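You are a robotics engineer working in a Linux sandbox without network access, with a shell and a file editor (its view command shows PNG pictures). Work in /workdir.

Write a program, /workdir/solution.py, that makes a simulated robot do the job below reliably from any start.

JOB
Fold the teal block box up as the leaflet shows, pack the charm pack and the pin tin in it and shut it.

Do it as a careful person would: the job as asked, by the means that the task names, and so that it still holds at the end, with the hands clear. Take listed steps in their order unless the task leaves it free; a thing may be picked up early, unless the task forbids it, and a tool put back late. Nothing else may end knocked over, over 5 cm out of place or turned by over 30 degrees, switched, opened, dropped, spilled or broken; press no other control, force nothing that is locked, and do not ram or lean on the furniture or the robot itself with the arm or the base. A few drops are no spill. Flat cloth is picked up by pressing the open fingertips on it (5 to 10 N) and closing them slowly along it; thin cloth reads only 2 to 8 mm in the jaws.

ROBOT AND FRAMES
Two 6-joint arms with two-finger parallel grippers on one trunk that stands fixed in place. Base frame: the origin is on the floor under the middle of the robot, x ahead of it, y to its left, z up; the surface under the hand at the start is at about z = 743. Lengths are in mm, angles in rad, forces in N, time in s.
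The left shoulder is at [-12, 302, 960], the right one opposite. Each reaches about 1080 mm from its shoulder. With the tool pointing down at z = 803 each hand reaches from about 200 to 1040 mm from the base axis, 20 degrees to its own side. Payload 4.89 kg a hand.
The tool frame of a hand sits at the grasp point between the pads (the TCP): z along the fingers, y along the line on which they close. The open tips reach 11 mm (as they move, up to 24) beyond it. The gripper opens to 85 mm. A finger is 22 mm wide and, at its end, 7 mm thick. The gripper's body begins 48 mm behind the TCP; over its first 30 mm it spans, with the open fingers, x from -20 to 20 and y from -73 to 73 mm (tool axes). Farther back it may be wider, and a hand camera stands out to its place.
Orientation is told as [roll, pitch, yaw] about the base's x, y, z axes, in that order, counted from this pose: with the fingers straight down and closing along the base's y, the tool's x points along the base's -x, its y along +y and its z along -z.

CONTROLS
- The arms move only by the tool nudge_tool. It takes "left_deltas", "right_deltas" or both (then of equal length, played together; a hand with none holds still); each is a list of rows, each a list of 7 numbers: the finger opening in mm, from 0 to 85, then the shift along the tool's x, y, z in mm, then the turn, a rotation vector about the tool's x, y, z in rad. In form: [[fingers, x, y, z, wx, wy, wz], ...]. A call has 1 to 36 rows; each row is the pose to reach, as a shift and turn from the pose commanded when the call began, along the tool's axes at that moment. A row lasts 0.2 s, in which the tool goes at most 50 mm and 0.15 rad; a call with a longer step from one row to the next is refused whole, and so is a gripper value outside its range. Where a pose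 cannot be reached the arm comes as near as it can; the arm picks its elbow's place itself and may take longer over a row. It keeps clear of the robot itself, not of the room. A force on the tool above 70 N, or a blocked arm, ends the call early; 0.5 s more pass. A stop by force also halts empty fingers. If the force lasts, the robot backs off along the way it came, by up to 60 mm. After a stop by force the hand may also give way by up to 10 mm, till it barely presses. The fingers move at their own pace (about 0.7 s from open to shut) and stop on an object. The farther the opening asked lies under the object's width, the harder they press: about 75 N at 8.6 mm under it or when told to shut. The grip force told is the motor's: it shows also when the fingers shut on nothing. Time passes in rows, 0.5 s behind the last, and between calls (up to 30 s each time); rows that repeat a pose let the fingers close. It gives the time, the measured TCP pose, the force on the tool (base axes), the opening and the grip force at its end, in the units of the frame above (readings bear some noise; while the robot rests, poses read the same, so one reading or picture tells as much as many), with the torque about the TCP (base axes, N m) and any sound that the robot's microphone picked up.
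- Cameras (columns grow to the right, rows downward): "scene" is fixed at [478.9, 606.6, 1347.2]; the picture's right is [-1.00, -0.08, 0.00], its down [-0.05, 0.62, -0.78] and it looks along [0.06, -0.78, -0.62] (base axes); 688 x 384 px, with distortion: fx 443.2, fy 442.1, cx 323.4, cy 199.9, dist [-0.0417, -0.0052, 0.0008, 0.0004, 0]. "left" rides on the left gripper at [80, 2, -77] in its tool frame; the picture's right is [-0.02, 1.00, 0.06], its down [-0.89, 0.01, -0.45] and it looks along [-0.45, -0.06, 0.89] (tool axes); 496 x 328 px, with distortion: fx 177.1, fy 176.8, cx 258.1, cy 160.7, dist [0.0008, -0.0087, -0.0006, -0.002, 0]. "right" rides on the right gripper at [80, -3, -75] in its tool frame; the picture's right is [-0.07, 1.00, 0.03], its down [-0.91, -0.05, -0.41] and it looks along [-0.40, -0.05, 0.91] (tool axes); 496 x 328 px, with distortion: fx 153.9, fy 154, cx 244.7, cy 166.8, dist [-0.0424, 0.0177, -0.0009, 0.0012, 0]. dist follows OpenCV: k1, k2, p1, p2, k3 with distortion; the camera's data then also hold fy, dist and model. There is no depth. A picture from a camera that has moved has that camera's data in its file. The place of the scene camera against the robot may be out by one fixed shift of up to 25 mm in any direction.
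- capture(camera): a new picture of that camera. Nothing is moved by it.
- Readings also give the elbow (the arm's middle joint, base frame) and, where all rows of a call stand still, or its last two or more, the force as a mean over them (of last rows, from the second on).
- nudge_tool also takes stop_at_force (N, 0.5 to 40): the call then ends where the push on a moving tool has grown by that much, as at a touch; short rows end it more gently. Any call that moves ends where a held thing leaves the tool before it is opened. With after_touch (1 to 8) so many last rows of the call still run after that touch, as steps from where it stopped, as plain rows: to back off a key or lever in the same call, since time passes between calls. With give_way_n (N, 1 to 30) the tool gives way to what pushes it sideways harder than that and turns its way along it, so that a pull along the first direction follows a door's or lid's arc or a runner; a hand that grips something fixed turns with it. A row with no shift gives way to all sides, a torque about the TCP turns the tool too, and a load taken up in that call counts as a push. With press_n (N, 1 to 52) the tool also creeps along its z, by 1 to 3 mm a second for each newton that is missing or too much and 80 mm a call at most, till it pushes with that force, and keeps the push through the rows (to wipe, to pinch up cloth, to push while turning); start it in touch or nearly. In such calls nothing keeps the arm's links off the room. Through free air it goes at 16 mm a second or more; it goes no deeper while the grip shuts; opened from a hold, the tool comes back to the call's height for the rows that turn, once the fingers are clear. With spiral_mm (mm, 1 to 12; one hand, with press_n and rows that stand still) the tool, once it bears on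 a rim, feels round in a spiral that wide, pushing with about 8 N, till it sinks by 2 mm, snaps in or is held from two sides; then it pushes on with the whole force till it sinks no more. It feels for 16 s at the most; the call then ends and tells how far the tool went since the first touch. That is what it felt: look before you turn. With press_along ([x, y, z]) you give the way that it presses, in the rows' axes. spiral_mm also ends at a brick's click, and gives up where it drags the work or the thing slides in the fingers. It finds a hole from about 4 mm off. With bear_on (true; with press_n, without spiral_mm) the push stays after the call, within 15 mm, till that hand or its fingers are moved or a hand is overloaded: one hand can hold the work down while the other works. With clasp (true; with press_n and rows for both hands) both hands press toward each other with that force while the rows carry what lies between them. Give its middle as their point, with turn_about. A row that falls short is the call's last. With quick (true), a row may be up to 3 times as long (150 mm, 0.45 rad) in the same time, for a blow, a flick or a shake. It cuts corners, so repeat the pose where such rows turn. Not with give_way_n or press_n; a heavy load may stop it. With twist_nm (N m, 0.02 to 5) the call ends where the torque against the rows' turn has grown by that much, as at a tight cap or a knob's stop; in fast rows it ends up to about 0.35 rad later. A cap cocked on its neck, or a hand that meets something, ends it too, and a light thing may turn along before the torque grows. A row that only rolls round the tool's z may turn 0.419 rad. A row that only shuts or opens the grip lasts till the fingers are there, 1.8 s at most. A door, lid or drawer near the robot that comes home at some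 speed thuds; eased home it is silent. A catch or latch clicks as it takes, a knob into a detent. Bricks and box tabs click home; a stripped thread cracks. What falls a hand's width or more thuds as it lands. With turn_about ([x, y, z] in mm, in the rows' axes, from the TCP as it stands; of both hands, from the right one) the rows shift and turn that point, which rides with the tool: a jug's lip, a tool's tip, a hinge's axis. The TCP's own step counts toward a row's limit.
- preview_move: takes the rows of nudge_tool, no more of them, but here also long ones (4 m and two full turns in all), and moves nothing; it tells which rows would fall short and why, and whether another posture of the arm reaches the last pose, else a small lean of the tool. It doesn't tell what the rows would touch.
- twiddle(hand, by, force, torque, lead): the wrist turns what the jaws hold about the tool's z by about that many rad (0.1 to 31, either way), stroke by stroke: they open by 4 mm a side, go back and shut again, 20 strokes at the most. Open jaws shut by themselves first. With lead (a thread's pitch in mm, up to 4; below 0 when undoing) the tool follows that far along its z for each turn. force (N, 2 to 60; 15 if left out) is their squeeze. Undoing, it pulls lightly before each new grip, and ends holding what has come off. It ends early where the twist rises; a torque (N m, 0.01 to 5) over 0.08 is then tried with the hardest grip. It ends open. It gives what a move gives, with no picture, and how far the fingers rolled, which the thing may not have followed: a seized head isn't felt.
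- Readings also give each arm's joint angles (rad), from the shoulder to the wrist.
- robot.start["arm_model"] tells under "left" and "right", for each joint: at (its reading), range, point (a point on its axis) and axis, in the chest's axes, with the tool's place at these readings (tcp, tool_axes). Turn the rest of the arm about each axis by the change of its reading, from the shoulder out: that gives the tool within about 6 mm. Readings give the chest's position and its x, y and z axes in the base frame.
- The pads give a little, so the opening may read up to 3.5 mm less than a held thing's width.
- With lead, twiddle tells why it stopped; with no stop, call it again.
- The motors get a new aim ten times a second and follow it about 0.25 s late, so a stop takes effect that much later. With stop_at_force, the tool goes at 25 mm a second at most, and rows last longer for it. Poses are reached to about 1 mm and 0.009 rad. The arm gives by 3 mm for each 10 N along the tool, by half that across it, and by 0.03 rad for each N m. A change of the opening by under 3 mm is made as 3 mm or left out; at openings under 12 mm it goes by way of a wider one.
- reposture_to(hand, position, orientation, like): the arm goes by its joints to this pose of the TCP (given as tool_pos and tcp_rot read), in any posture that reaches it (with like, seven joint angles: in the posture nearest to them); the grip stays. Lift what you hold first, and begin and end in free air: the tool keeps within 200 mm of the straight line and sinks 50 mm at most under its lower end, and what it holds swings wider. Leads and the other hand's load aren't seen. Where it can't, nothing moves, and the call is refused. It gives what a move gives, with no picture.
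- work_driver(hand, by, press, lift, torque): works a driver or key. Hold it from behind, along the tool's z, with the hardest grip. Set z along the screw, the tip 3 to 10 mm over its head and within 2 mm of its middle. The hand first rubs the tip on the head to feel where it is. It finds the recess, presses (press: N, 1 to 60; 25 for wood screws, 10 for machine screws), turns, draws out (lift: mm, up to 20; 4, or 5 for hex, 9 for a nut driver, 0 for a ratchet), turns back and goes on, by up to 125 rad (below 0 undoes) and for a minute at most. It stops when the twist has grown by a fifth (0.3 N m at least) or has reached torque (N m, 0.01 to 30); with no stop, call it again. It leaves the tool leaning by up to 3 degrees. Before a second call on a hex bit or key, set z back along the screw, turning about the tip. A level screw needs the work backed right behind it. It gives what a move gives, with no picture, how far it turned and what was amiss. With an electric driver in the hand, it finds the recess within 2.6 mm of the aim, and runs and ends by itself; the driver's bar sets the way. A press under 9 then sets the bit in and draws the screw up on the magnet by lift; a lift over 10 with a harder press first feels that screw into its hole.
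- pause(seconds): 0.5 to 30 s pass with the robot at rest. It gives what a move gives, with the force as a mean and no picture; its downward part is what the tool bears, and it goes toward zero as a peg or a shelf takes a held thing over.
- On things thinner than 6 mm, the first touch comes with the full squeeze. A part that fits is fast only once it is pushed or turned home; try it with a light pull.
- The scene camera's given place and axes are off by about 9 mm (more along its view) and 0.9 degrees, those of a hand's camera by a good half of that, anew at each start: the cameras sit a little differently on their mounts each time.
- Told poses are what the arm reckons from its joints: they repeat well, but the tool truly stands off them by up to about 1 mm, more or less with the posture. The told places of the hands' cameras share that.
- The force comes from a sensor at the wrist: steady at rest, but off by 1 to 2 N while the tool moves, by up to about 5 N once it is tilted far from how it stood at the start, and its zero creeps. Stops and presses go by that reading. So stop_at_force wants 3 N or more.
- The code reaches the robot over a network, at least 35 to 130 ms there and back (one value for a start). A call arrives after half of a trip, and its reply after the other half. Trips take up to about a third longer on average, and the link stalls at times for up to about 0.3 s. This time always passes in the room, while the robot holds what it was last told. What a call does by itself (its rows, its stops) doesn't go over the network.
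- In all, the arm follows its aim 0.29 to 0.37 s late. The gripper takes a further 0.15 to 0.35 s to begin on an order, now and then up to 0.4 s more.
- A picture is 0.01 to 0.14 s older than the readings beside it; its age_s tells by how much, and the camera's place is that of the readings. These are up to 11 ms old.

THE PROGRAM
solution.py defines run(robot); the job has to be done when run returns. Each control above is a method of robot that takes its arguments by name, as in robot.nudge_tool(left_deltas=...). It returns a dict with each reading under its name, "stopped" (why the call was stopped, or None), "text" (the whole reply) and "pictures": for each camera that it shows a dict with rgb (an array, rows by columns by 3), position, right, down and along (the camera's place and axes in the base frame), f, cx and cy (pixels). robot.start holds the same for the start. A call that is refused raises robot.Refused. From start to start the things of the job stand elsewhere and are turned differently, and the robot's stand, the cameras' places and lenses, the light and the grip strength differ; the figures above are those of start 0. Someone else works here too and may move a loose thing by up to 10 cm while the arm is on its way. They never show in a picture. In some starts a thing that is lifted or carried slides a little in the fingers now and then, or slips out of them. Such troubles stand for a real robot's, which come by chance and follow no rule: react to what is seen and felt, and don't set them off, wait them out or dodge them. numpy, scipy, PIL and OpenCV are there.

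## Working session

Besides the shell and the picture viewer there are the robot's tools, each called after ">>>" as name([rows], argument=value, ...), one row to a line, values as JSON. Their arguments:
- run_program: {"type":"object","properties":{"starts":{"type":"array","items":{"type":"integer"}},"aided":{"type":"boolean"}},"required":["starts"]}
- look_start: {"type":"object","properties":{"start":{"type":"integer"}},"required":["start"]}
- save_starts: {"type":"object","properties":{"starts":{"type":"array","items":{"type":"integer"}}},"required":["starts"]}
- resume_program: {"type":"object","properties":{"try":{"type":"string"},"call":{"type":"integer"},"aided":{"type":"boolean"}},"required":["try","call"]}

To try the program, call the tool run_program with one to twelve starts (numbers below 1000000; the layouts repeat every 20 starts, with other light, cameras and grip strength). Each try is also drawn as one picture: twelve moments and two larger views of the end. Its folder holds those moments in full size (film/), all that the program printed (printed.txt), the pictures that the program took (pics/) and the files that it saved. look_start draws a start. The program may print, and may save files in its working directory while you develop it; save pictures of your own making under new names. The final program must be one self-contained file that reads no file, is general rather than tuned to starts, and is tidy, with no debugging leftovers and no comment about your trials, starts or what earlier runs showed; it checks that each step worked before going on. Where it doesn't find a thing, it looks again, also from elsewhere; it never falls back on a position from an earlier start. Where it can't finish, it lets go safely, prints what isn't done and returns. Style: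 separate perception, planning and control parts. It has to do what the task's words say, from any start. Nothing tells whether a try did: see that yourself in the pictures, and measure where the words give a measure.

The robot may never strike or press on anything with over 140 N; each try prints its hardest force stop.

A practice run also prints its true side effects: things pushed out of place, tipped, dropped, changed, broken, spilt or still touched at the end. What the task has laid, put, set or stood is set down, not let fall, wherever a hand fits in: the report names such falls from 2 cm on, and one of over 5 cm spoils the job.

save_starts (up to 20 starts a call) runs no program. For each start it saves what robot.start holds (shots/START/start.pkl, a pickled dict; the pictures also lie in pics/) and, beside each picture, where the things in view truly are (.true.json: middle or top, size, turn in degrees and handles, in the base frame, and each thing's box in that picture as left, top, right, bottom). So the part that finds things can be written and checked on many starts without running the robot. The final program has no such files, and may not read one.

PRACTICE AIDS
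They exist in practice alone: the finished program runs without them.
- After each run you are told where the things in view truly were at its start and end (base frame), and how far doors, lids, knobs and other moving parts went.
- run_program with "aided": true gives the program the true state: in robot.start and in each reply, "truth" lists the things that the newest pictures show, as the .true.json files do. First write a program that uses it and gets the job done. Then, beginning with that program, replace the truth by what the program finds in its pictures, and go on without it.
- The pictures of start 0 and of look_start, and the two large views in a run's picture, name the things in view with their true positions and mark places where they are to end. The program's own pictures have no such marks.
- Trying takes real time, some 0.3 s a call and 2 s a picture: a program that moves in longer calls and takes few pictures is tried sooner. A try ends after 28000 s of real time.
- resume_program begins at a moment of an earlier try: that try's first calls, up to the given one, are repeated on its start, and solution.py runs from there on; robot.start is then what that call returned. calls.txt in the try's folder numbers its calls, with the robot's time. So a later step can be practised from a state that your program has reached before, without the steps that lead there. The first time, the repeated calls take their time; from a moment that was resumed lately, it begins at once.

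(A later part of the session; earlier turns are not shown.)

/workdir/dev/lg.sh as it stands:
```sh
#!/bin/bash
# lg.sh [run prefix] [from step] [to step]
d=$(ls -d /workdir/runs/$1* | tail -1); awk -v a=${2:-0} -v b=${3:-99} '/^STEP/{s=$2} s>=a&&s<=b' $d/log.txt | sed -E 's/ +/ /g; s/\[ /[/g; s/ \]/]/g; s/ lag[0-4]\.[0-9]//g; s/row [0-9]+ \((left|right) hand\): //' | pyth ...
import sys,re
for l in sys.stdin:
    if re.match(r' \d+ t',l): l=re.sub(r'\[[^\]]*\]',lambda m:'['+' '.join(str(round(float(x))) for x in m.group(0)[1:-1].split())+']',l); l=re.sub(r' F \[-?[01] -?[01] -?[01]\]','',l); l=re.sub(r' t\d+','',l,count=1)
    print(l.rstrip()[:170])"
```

```bash
cd /workdir && for s in 0 8 9; do echo "== $s"; dev/lg.sh 043_start$s 7 7 | sed -n 9,22p; done; grep -n "def raising" -A12 /tmp/src_042/d_plan.py; echo; dev/lg.sh 045_start7 9 9 | head -30; dev/lg.sh 045_start7 12 14 | head -110
```

```text
== 0
 167 r5 [0 -211 4]
 168 r8 [0 -211 0] FELT
 169 r3 [0 -203 0] F [0 -7 1]
 170 r1 [0 -203 0] F [0 -12 1]
 171 r2 [0 -189 35] lag5.3 F [-3 -12 7] wt=15 iw=26
 172 r1 [0 -214 35] wt=1 iw=8
 173 r15 [0 -221 4]
 174 r19 [1 -82 88] F [1 1 2] fw=74 wt=16 iw=43
 175 r17 [0 -63 14] lag5.3 F [2 15 -8] fw=91 wt=39 iw=129 rfe=90
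 176 r2 [0 -70 14] lag6.2 F [2 17 -9] wt=56 iw=123 bw=2
 177 r7 [0 -83 62] fw=40 wt=25 iw=69
 178 r4 [1 -82 37] lag23.8
 179 r3 [0 -84 91]
 180 r5 [0 -58 17]
== 8
 127 l5 [0 -209 4]
 128 l8 [1 -209 0] F [-1 0 2] FELT
 129 l3 [0 -203 0] F [1 -6 2]
 130 l1 [0 -202 0] F [0 -11 1]
 131 l2 [0 -189 35] lag5.3 F [2 -14 7] wt=15 iw=25
 132 l1 [0 -214 35] wt=1 iw=8
 133 l15 [0 -221 4]
 134 l19 [-1 -80 87] F [-1 -2 2] fw=74 wt=16 iw=45
 135 l17 [0 -58 14] lag9.8 F [-4 29 -11] fw=91 wt=27 iw=135 rfe=90
 136 l2 [1 -65 13] lag10.7 F [-3 29 -12] wt=42 iw=130 ls=90
 137 l7 [0 -83 61] fw=42 wt=20 iw=73 ls=88 rfe=88
 138 l4 [-1 -82 37] lag24.2
 139 l3 [-1 -83 90]
 140 l5 [0 -58 16]
== 9
 146 r5 [0 -210 4]
 147 r8 [0 -210 0] FELT
 148 r3 [0 -203 0] F [0 -6 2]
 149 r1 [0 -202 0] F [-1 -13 2]
 150 r2 [0 -189 35] lag5.7 F [-4 -15 7] wt=15 iw=27
 151 r1 [0 -214 34] wt=-1 iw=7
 152 r15 [0 -221 4]
 153 r19 [0 -80 86] iw=17
 154 r17 [0 -67 17]
 155 r2 [0 -76 18]
 156 r7 [1 -83 62]
 157 r4 [1 -82 37] lag24.4
 158 r3 [0 -82 91]
 159 r5 [1 -59 16]
188:    def raising(self):
189-        path = [self.edge_at((INNER_EDGE + 3, 7), -14), self.edge_at((INNER_EDGE + 11, 14), self.LEAN)]
190-        return path + [self.edge_at(vec(FRONT_V, CARD / 2) + radius * heading(180 - angle), self.LEAN)
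191-                       for angle, radius in ((15, 96), (27, 93), (42, 91), (60, 91), (80, 91), (100, 91))]
192-
193-    def rolling(self):
194-        path = [self.edge_at(vec(FRONT_V, WALL + CARD / 2) + 42 * heading(angle), lean)
195-                for angle, lean in ((55, -20), (30, -12), (8, 0))]
196-        path += [self.edge_at(point, 0) for point in ((-46, 48), (-44, 37), (-38, 25))]
197-        return path + [self.edge_at((-40, 15), 5), self.inside(-12)]
198-
199-    def inside(self, depth):
200-        """The fingers' end is so far into the foot of the inner wall, as that stands when it is home."""

STEP 9 fold the left wing of the lid call 199
 200 r4 [-1 -14 95] lag25.4
 201 l28 [30 215 106] r28 [-134 215 101]
 match 0.91 cpu 0.2
 OBS 204 err [-0.1 -0.3 -0.6] 0.3
 205 l5 [30 215 9] tilt2
 206 l4 [30 215 6] F [-7 6 40] tilt5
 207 l4 [30 215 6] F [-4 4 44] tilt5
 208 r5 [-135 215 4] tilt5
 209 r8 [-135 214 -3] tilt5
 210 r1 [-135 215 -2] tilt5
 211 r3 [-127 215 -2] F [-2 0 2] tilt5
 212 r2 [-126 215 -2] F [-12 -1 4] tilt5
 213 r1 [-126 215 -2] lag5.0 F [-16 1 5] tilt5
 214 r2 [-114 215 27] F [-14 -1 5] llw=41 tilt5
 215 r1 [-122 214 26] lag19.1 llw=16 tilt4 the force on the tool passed its limit at 70 N (the readings
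FAILED stopped in the force on the tool passed its limit at 70 N (the readings are from after the stop); the commanded pose is now the measured one
 216 l4 [30 215 109]
 217 r4 [-121 215 110]
 218 l2 [30 214 107] r2 [-133 215 100]
 match 0.89 cpu 0.2
 OBS 221 err [0.4 0.2 -0.6] 0.2 llw 0/16 lbe 93/90
 222 l5 [30 214 9] tilt2
 223 l4 [30 214 6] F [-8 8 43] tilt5
 224 l4 [30 214 6] F [-4 4 44] tilt5
 225 r5 [-136 215 5] tilt5
 226 r8 [-136 215 -3] tilt5
 227 r1 [-135 215 -1] tilt5
 228 r3 [-132 215 -2] lag6.7 F [-19 -3 6] tilt5
 229 r2 [-116 215 28] F [-5 -1 0] llw=52 tilt5
STEP 12 pack the first of the two items call 283
 284 r4 [-2 175 96] lag25.3
 285 r14 [-212 -262 237]
 286 l23 [-16 -343 96] F [2 1 0] w85.0/85 g0
 ITEM pin tin [-20.5 -340.1 0.] err [-4.6 -0.5] -8.0
 290 l4 [-20 -338 46] F [2 0 0] w85.0/85 g0
 291 l13 [-20 -338 6] lag8.9 F [2 0 0] w85.0/85 g0 FELT
 292 l2 [-20 -338 19] F [2 0 0] w85.0/85 g0
 293 l1 [-21 -342 12] F [2 0 0] w59.1/59 g0
 294 l1 [-21 -343 12] F [2 0 0] w56.4/56 g0
 295 l1 [-21 -343 11] F [2 0 0] w53.1/53 g0
 296 l1 [-21 -343 11] F [2 1 0] w50.5/50 g0
 297 l1 [-21 -343 11] F [2 1 0] w48.8/47 g37
 298 l4 [-21 -343 89] F [2 1 -1] w48.8/47 g38
 299 l9 [1 -37 92] w48.8/47 g37
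 match 0.95 cpu 0.2
 OBS 302 err [-1.5 0.1 -0.6] 0.3 lbe 95/90 rbe 98/92
 303 l6 [1 -37 32] F [2 0 0] w48.8/47 g38
 304 l11 [2 -38 14] lag12.7 F [2 0 1] w48.8/47 g37 FELT
 305 l1 [2 -36 16] F [2 1 0] w62.0/62 g0
 306 l4 [1 -36 114] F [2 0 -1] w62.0/62 g0
 match 0.93 cpu 0.2
 OBS 309 err [-1.6 0.1 -0.6] 0.3 lbe 95/90 rbe 98/92
 ITEM pin tin [-1.6 -33.5 3.] err [-5.5 -1.] -12.0
END item err [-1.6 0.1 -0.6] 0.3 lbe 95/90 rbe 98/92 cha [-1.1 -2.] pin [-5.5 -1.]
STEP 13 pack the second item call 310
 311 l24 [-32 332 235] r24 [-218 -305 93] w85.0/85 g0
 ITEM charm pack [-215. -306.9 0.] err [1.4 0.5] -1.0
 315 r4 [-215 -306 43] w85.0/85 g0
 316 r13 [-214 -305 0] lag8.6 F [-2 -1 2] w85.0/85 g0 FELT
 317 r2 [-214 -305 13] w85.0/85 g0
 318 r1 [-214 -305 6] w64.4/64 g0
 319 r1 [-214 -305 5] w61.1/61 g0
 320 r1 [-214 -305 4] w58.4/58 g0
 321 r1 [-214 -305 4] w57.1/55 g4
 322 r1 [-214 -305 4] w57.1/52 g17
 323 r4 [-215 -305 82] w57.1/52 g17
 324 r12 [-2 35 86] w57.1/52 g17
 match 0.78 cpu 0.2
 OBS 327 err [3.8 0.6 -0.6] 1.9 lf 48/52 lbe 93/90 rlw 105/97 rbe 98/92
 328 r6 [-2 35 26] w57.1/52 g17
 329 r11 [-2 35 8] lag11.6 F [0 -1 2] w57.1/52 g17 FELT
 330 r1 [-2 35 11] F [0 -1 2] w70.0/70 g0
 331 r4 [-2 35 109] w70.0/70 g0
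 match 0.80 cpu 0.2
 OBS 334 err [3.4 -2.4 -0.6] 1.8 lf 45/52 llw 101/97 rlw 106/97 rbe 98/92
 ITEM charm pack [-0.1 36.5 3.] err [1.3 0.3] 0.0
END item err [3.4 -2.4 -0.6] 1.8 lf 45/52 llw 101/97 rlw 106/97 rbe 98/92 pin [-5.5 -1.] cha [1.3 0.3]
STEP 14 shut the box call 335
 336 l30 [-1 358 137] r30 [1 -111 97]
 match 0.88 cpu 0.2
 OBS 339 err [-0.3 0.6 -0.6] 0.1 lf 48/52 rbe 99/92
 340 r4 [1 -100 43] F [0 -2 1]
 341 l6 [-2 343 11]
 342 l28 [0 -6 140] F [2 2 0] bw=90 l=49
 343 r4 [1 -141 106]
 344 l6 [0 -28 101] l=69
 match 0.86 cpu 0.4
 OBS 347 err [-0.8 0.5 -0.6] 0.2 rlw 100/97 rbe 99/91
 348 r8 [1 -101 90] F [0 -1 2] lf=56
 349 l8 [-1 109 45] l=70
 350 l3 [0 99 44] F [0 2 0] lf=60
 351 r14 [0 -82 62] F [0 -4 2] l=76 lf=104
 352 l4 [0 113 45] bw=86 l=78 lf=83 rbe=89
 353 l7 [0 -22 93] lf=70
 354 l4 [1 -22 79] l=85 lf=56
 355 r6 [1 -140 68]
 356 l9 [1 -23 63] lag17.5 F [0 0 3] l=91 lf=2 FELT
 357 l4 [0 -23 162] bw=82 l=60 lf=16
 358 l19 [21 165 157] r19 [-58 -155 156] bw=52 l=54
 match 0.83 cpu 0.9
 OBS 361 err [-0.1 1.1 -0.6] 0.6 lf 55/16 llw 102/97 lbe 93/89 rlw 105/97 rbe 99/89
FAILED the lid does not stay down
 362 l2 [19 144 166]
 363 r2 [-58 -176 166]
 364 l21 [0 358 136] r21 [0 -111 96]
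 match 0.79 cpu 0.2
 OBS 367 err [-1.3 0.3 -0.6] 0.3 bw 47/52 l 57/54 lf 55/16 llw 104/97 lbe 93/89 rlw 106/97 rbe 99/89
 368 r4 [-1 -101 43]
 369 l6 [0 343 10]
 370 l28 [0 -5 140] bw=82 l=58 rbe=99
 371 r4 [-1 -141 106]
 372 l6 [0 -28 102] bw=86 l=74 rbe=89
 match 0.80 cpu 0.4
 OBS 375 err [-0.8 1.1 -0.6] 0.2 lf 45/16 llw 104/97 lbe 93/89 rlw 106/97 rbe 99/89
 376 r8 [0 -102 89] l=76 lf=14
 377 l8 [0 108 44] bw=56 l=54
 378 l2 [0 99 44]
 379 r14 [0 -82 62]
 380 l4 [0 113 44] bw=52
 381 l7 [1 -22 98] lag5.9 F [3 8 12] bw=84 l=64 lf=-63
 382 l4 [1 -24 88] lag9.3 F [-2 5 19] l=70 lf=-74
 383 r6 [-1 -141 69] bw=86 l=76 lf=-22
 384 l9 [1 -23 64] lag19.1 F [1 1 2] bw=88 l=89 lf=-50 FELT
 385 l4 [0 -23 163] bw=73 l=56 lf=-22
 386 l18 [16 165 155] r18 [-56 -157 155] bw=52 l=54
 match 0.55 cpu 0.9
 OBS 389 err [9.9 1. -0.6] 0.7 l 46/54 lf 58/-22 llw 105/97 lbe 94/89 rbe 98/89
FAILED the lid does not stay down
 390 l2 [-49 203 165]
 391 r2 [-34 -127 164]
 392 l19 [-1 358 135] r19 [0 -110 97]
 match 0.73 cpu 0.2
 OBS 395 err [-0.7 1.5 -0.6] 0.0 bw 60/52 l 38/54 lf 60/-22 llw 106/97 lbe 94/89 rbe 98/89
 396 r4 [0 -99 43] F [-1 -2 0]
 397 l6 [-1 342 9]
 398 l28 [2 -6 138] bw=82 l=60 ls=91 lbe=93 rbe=92
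 399 r4 [0 -140 106] lbe=91
 400 l6 [1 -29 100] bw=86 l=74 rbe=90
 match 0.83 cpu 0.4
```

```bash
cd /workdir && cat src/b_model.py; dev/lg.sh 042_start2 14 14
```

```text
# ---------------------------------------------------------------------------------- the box
# Box frame: the origin is under the middle of the bottom, u runs across, v toward the lid, z up.

CARD = 3.0
SIDE_U, SIDE_EDGE = 81.5, 135.2
EAR_V = 83.1
FRONT_V, TOP_V, INNER_V, INNER_EDGE = -86.5, -139.5, -146.3, -197.9
BACK_V, LID_V, FLAP_V, FLAP_EDGE = 86.5, 139.6, 302.7, 346.5
WING_U, WING_EDGE = 77.0, 122.0
WALL = LID_V - BACK_V
LID = FLAP_V - LID_V
RIM = WALL + CARD

BOARD_HALF = vec(163, 378)
BOARD_REACH = 480.0

Panel = namedtuple('Panel', 'parent hinge outward outline')


def make_panels():
    """The panels of the flat blank, each after the one it is hinged to."""
    def mirrored(*half):
        return list(half) + [(-u, v) for u, v in reversed(half)]

    panels = {
        'bottom': (None, (0, 0), (0, 1), mirrored((SIDE_U, FRONT_V), (SIDE_U, BACK_V))),
        'front': ('bottom', (0, FRONT_V), (0, -1), mirrored((82.5, TOP_V), (82.5, FRONT_V))),
        'top': ('front', (0, TOP_V), (0, -1), mirrored((80, INNER_V), (80, TOP_V))),
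        'inner': ('top', (0, INNER_V), (0, -1),
                  mirrored((27, INNER_EDGE), (29, INNER_EDGE - CARD), (61, INNER_EDGE - CARD),
                           (63, INNER_EDGE), (76.7, INNER_EDGE), (79, INNER_V))),
        'back': ('bottom', (0, BACK_V), (0, 1), mirrored((82.5, BACK_V), (82.5, LID_V))),
        'lid': ('back', (0, LID_V), (0, 1), mirrored((WING_U, LID_V), (WING_U, FLAP_V))),
        'flap': ('lid', (0, FLAP_V), (0, 1), mirrored((72, FLAP_V), (60.4, FLAP_EDGE)))}
    ear = np.array([(85, EAR_V), (133.4, EAR_V), (133.4, 123), (123.6, 143), (85, 143)])
    wing = np.array([(WING_U, 145), (87, 149.5), (100, 160), (112, 175.5), (WING_EDGE, 196),
                     (WING_EDGE, 278.4), (WING_U, 295.7)])
    side = np.array([(SIDE_U, -EAR_V), (SIDE_EDGE, -EAR_V), (SIDE_EDGE, EAR_V), (SIDE_U, EAR_V)])
    for su in (-1, 1):
        panels['side', su] = ('bottom', (su * SIDE_U, 0), (su, 0), side * (su, 1))
        panels['wing', su] = ('lid', (su * WING_U, 0), (su, 0), wing * (su, 1))
        for sv in (-1, 1):
            panels['ear', su, sv] = (('side', su), (0, sv * EAR_V), (0, sv), ear * (su, sv))
    return {name: Panel(parent, vec(hinge, CARD / 2), vec(outward, 0), np.array(outline, float))
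            for name, (parent, hinge, outward, outline) in panels.items()}


def outline_samples(outline, pitch=7.0):
    """Points along an outline, clear of its corners, and the outward direction at each."""
    points, normals = [], []
    for a, b in zip(outline, np.roll(outline, -1, axis=0)):
        count = int(np.linalg.norm(b - a) / pitch)
        normal = unit(vec((b - a)[1], (a - b)[0]))
        normal *= np.sign(normal @ (a - outline.mean(0)))
        points += [a + (b - a) * (k + 0.5) / count for k in range(count)]
        normals += [normal] * count
    return np.array(points), np.array(normals)


def surface_samples(outline, pitch=9.0):
    """Points that cover the area of an outline."""
    low, high = outline.min(0), outline.max(0)
    grid = product(*(np.linspace(a, b, int((b - a) / pitch) + 2) for a, b in zip(low, high)))
    return np.array([p for p in grid if cv2.pointPolygonTest(np.float32(outline), p, True) > -1])


def at_height(points, z):
    return np.c_[points, np.full(len(points), z)]


PANELS = make_panels()
EDGES = {name: outline_samples(panel.outline) for name, panel in PANELS.items()}
SURFACES = {name: surface_samples(panel.outline) for name, panel in PANELS.items()}

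TRAY = {'front': 90, 'top': 87, 'inner': 92, ('side', -1): 90, ('side', 1): 90}


def folding(name, angle):
    """The turn of a panel about its crease."""
    _, hinge, outward, _ = PANELS[name]
    axes = turn(vec(outward[1], -outward[0], 0) * angle)
    return Frame(hinge - axes @ hinge, axes)


class Box(dict):
    """The state of the box: its place (x, y, z, yaw) and the angle of each panel's crease.

    While the lid is pinned to the board (on_lid), a bent back crease tips the tray up instead.
    """

    @classmethod
    def flat(cls, x, y, z, yaw):
        return cls({name: 0.0 for name in PANELS}, x=x, y=y, z=z, yaw=yaw, on_lid=False)

    def changed(self, values):
        return Box({**self, **values})

    def frame(self):
        return Frame(vec(self['x'], self['y'], self['z']), turn(UP * self['yaw']))

    def holds(self, point):
        return bool(np.abs(self.frame().local(point)[:2]).max() < SIDE_U)

    def placements(self):
        """For each panel, the frame that takes it from the flat blank to the room."""
        frames = {None: self.frame().then(folding('back', -self['back'] * self['on_lid']))}
        for name, panel in PANELS.items():
            frames[name] = frames[panel.parent].then(folding(name, self[name]))
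        return frames

    def raised_points(self):
        """Points in the room on those parts of the card that stand up from the board."""
        frames = self.placements()
        points = np.vstack([frames[name](at_height(SURFACES[name], CARD / 2)) for name in PANELS])
        return points[points[:, 2] > self['z'] + 12]


# ---------------------------------------------------------------------------------- the items

Kind = namedtuple('Kind', 'name size height')
PACK, TIN = Kind('charm pack', 57.0, 21.0), Kind('pin tin', 52.0, 24.0)


class Item(namedtuple('Item', 'kind foot yaw')):
    """A thing to be packed, with the middle of its underside in the room."""

    def balls(self):
        radius = self.kind.height / 2
        rim = CIRCLE if self.kind is TIN else CIRCLE / np.abs(CIRCLE).max(1, keepdims=True)
        centres = at_height(rim * (self.kind.size / 2 + 2 - radius), radius)
        return at_height(Frame(self.foot, turn(UP * self.yaw))(centres), radius)


# ---------------------------------------------------------------------------------- the arms

TOOL_AT_ZERO = np.diag([-1.0, 1.0, -1.0])
TIP_HALF_WIDTH, TIP_THICKNESS, FINGER_THICKNESS = 11.0, 6.0, 12.5
OPEN = 85.0

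Pose = namedtuple('Pose', 'origin axes width')


def tip_length(width):
    """How far the fingertips reach beyond the TCP at this opening."""
    return np.sqrt(57.5 ** 2 - (width / 2 - 5.7) ** 2) - 33


def tip_of(pose):
    return pose.origin + pose.axes[:, 2] * tip_length(pose.width)


def hand_balls(pose, with_camera=True):
    """Balls (x, y, z, radius) that cover a hand."""
    tip, half = tip_length(pose.width), pose.width / 2
    side = [(0, half + 4, tip - 11, 12), (0, half + 6, tip - 27, 13), (0, 0.75 * half + 16, tip - 45, 18),
            (0, 0.4 * half + 32, tip - 62, 19), (0, 0.2 * half + 44, -58, 20), (0, 14, -52, 22),
            (-42, 12, -101, 26)]
    middle = [(0, 0, -90, 40), (0, 0, -125, 40)]
    if with_camera:
        side.append((84, 10, -98, 29))
        middle.append((50, 0, -115, 22))
    balls = np.array(side + [(x, -y, z, r) for x, y, z, r in side] + middle, float)
    return np.c_[Frame(*pose[:2])(balls[:, :3]), balls[:, 3]]


class Arm:
    """The kinematics of one arm, elbow up. The left arm is worked out as a mirrored right one."""

    REAL_JOINTS = [0, 1, 3, 4, 5, 6]

    def __init__(self, start, hand):
        model = start['arm_model'][hand]
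        base, shoulder, elbow, wrist, knee, flange = np.array(model['point'])[self.REAL_JOINTS]
        across, along = unit(shoulder - base), unit(vec(model['axis'][-1]))
        centre = flange + along * ((knee - flange) @ along)
        self.limits = np.array(model['range'])[self.REAL_JOINTS]
        self.mirror = vec(1, -np.sign(base[1]), 1)
        self.base = base + start['chest position']
        self.shoulder_offset, self.forearm_offset, self.wrist_offset = (
            (point - base) @ across for point in (shoulder, wrist, centre))
        self.upper = np.linalg.norm(np.cross(elbow - shoulder, across))
        self.fore = np.linalg.norm(wrist - elbow)
        self.link = np.linalg.norm(centre - knee)
        self.tool = np.linalg.norm(model['tcp'] - centre)

    def solve(self, origin, along):
        """Joint angles 1 to 5, the arm's skeleton, and the tool's x with joint 6 at zero."""
        along = along * self.mirror
        centre = (origin - self.base) * self.mirror - self.tool * along
        q1 = np.arctan2(centre[1], centre[0]) - np.arcsin(min(1, self.wrist_offset / np.hypot(*centre[:2])))
        ahead, across = vec(np.cos(q1), np.sin(q1), 0), vec(-np.sin(q1), np.cos(q1), 0)
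        q5 = np.arccos(along @ across)
        pitch = np.arctan2(-along[2], along @ ahead)
        link = np.sin(pitch) * ahead + np.cos(pitch) * UP
        knee = centre - self.link * link
        span = (knee @ ahead) ** 2 + knee[2] ** 2
        q3 = np.arccos(np.clip((span - self.upper ** 2 - self.fore ** 2) / (2 * self.upper * self.fore), -1, 1))
        q2 = (np.arctan2(knee @ ahead, knee[2])
              - np.arctan2(self.fore * np.sin(q3), self.upper + self.fore * np.cos(q3)))
        elbow = self.upper * (np.sin(q2) * ahead + np.cos(q2) * UP)
        wrist = knee - (self.wrist_offset - self.forearm_offset) * across
        bones = [(self.shoulder_offset * across, elbow + self.shoulder_offset * across, 62),
                 (elbow + (self.shoulder_offset + 20) * across, elbow + self.forearm_offset * across, 62),
                 (elbow + self.forearm_offset * across, wrist, 46),
                 (wrist - 22 * across, knee, 46),
                 (knee - 22 * link, centre, 46),
                 (centre - 28 * along, centre + 85 * along, 44)]
        bones = [(self.base + a * self.mirror, self.base + b * self.mirror, r) for a, b, r in bones]
        return vec(q1, q2, q3, q2 + q3 + np.pi / 2 - pitch, q5), bones, -link * self.mirror

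    def roll(self, pose):
        """How far the last joint is turned from the middle of its range, about the tool's z."""
        zero = self.solve(pose.origin, pose.axes[:, 2])[2]
        return np.arctan2(-zero @ pose.axes[:, 1], zero @ pose.axes[:, 0])

    def rolled(self, origin, along, roll):
        """The tool's axes when it points along a direction with the last joint turned by roll."""
        x = turn(along * np.degrees(roll)) @ self.solve(origin, along)[2]
        return np.c_[x, np.cross(along, x), along]

    def reaches(self, pose, margin=1.0):
        """Whether a pose lies well within the joints' ranges, with the elbow still bent."""
        joints = vec(self.solve(pose.origin, pose.axes[:, 2])[0], self.roll(pose))
        return bool(np.all(joints > self.limits[:, 0] + margin * vec(0.1, 0.1, 0.32, 0.1, 0.1, 0.15))
                    and np.all(joints < self.limits[:, 1] - margin * 0.15))

    def balls(self, pose, with_camera=True):
        """Balls (x, y, z, radius) that cover the arm and its hand."""
        parts = [hand_balls(pose, with_camera)]
        for a, b, radius in self.solve(pose.origin, pose.axes[:, 2])[1]:
            centres = np.linspace(a, b, int(np.linalg.norm(b - a) / (0.8 * radius)) + 2)
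            parts.append(np.c_[centres, np.full(len(centres), radius)])
        return np.vstack(parts)


STEP 14 shut the box call 322
 323 l31 [1 357 134] r31 [0 -109 95]
 match 0.78 cpu 0.2
 OBS 326 err [-0.7 0.4 -1.1] 0.2 wt 79/87 lbe 92/88 rbe 102/98
 327 r4 [0 -98 40] F [0 -1 -2]
 328 l6 [1 340 4] F [-1 4 12]
 329 l27 [3 -6 136] bw=90 l=50
 330 r4 [0 -140 105]
 331 l6 [3 -29 98] F [1 0 2] l=70
 match 0.91 cpu 0.5
 OBS 334 err [0.4 0.5 -1.1] -0.4 wt 79/87
 335 r8 [0 -99 87] lf=58
 336 l8 [2 109 41] l=72
 337 l2 [3 99 41] F [2 0 0]
 338 r14 [0 -80 60] F [0 -2 0] bw=88 l=79 lf=106
 339 l4 [2 113 42] lf=92
 340 l7 [2 -23 89]
 341 l4 [3 -23 76] F [2 -1 3] l=84
 342 r6 [1 -139 66]
 343 l9 [3 -22 55] lag12.3 F [1 -1 3] l=94 lf=85 FELT
 344 l4 [3 -22 155] F [2 0 1]
 345 l16 [-16 165 156] r16 [-23 -165 156]
 match 0.83 cpu 0.5
 OBS 348 err [8.1 -0.8 -1.1] 0.2 wt 80/87 ls 85/90 llw 100/96 lbe 82/90 lfe 83/90 rs 101/90
END err [8.1 -0.8 -1.1] 0.2 wt 80/87 ls 85/90 llw 100/96 lbe 82/90 lfe 83/90 rs 101/90
```

```bash
cd /workdir && ls runs/045_start8/pics | tail -12; ls runs/045_start8/film; sed -n '160,166p' runs/045_start8/calls.txt | cut -c1-150; cat dev/zoom.py; cat dev/build.py
```

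```text
176_left.json
176_left.png
177_right.json
177_right.png
178_scene.json
178_scene.png
190_left.json
190_left.png
191_right.json
191_right.png
192_scene.json
192_scene.png
00_0s.png
01_11s.png
02_34s.png
03_55s.png
04_78s.png
05_100s.png
06_116s.png
07_140s.png
08_174s.png
09_198s.png
10_233s.png
11_273s.png
160 241.4 s nudge_tool
161 244.6 s nudge_tool
162 246.9 s nudge_tool
163 248.0 s nudge_tool
164 249.3 s nudge_tool
165 250.8 s nudge_tool
166 254.9 s nudge_tool
import sys, cv2, numpy as np
# zoom.py out cols scale files...  (gamma-lifted)
out,cols,k=sys.argv[1],int(sys.argv[2]),float(sys.argv[3]); ims=[]
for f in sys.argv[4:]:
    f,*c=f.split(':'); im=cv2.imread(f)
    if c: x0,y0,x1,y1=map(int,c[0].split(',')); im=im[y0:y1,x0:x1]
    ims.append(cv2.resize((255*(im/255)**.65).astype(np.uint8),None,fx=k,fy=k,interpolation=cv2.INTER_CUBIC))
h=max(i.shape[0] for i in ims); w=max(i.shape[1] for i in ims); M=np.zeros((-(-len(ims)//cols)*h,cols*w,3),np.uint8)
for n,i in enumerate(ims): r,c=divmod(n,cols); M[r*h:r*h+i.shape[0],c*w:c*w+i.shape[1]]=i
cv2.imwrite(out,M)
"""build.py [final] [last=N] [from=runs_folder:step] [extra=file] [nocp]"""
import sys, glob, pickle, base64
o=dict(a.split('=') if '=' in a else (a,1) for a in sys.argv[1:])
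s=''.join(open(f).read() for f in sorted(glob.glob('/workdir/src/*.py')))
if 'final' not in o:
    res=None
    if 'from' in o:
        t,k=o['from'].split(':'); t=glob.glob(f'/workdir/runs/{t}*')[0]; st=pickle.load(open(t+'/states.pkl','rb'))['states'][int(k)]
        if 'call' in o: st['call']=int(o['call']); st['sync']=1
        res=base64.b64encode(pickle.dumps(st)); print('resume',t.split('/')[-1],'call',st['call'])
    s+=open('/workdir/dev/dbg.py').read()+f"RESUME={res!r}\nLAST={o.get('last',99)}\nCHECKPOINTS={'nocp' not in o}\n"
    if 'extra' in o: s+=open('/workdir/dev/'+o['extra']).read()
compile(s,'solution.py','exec'); open('/workdir/solution.py','w').write(s)
```

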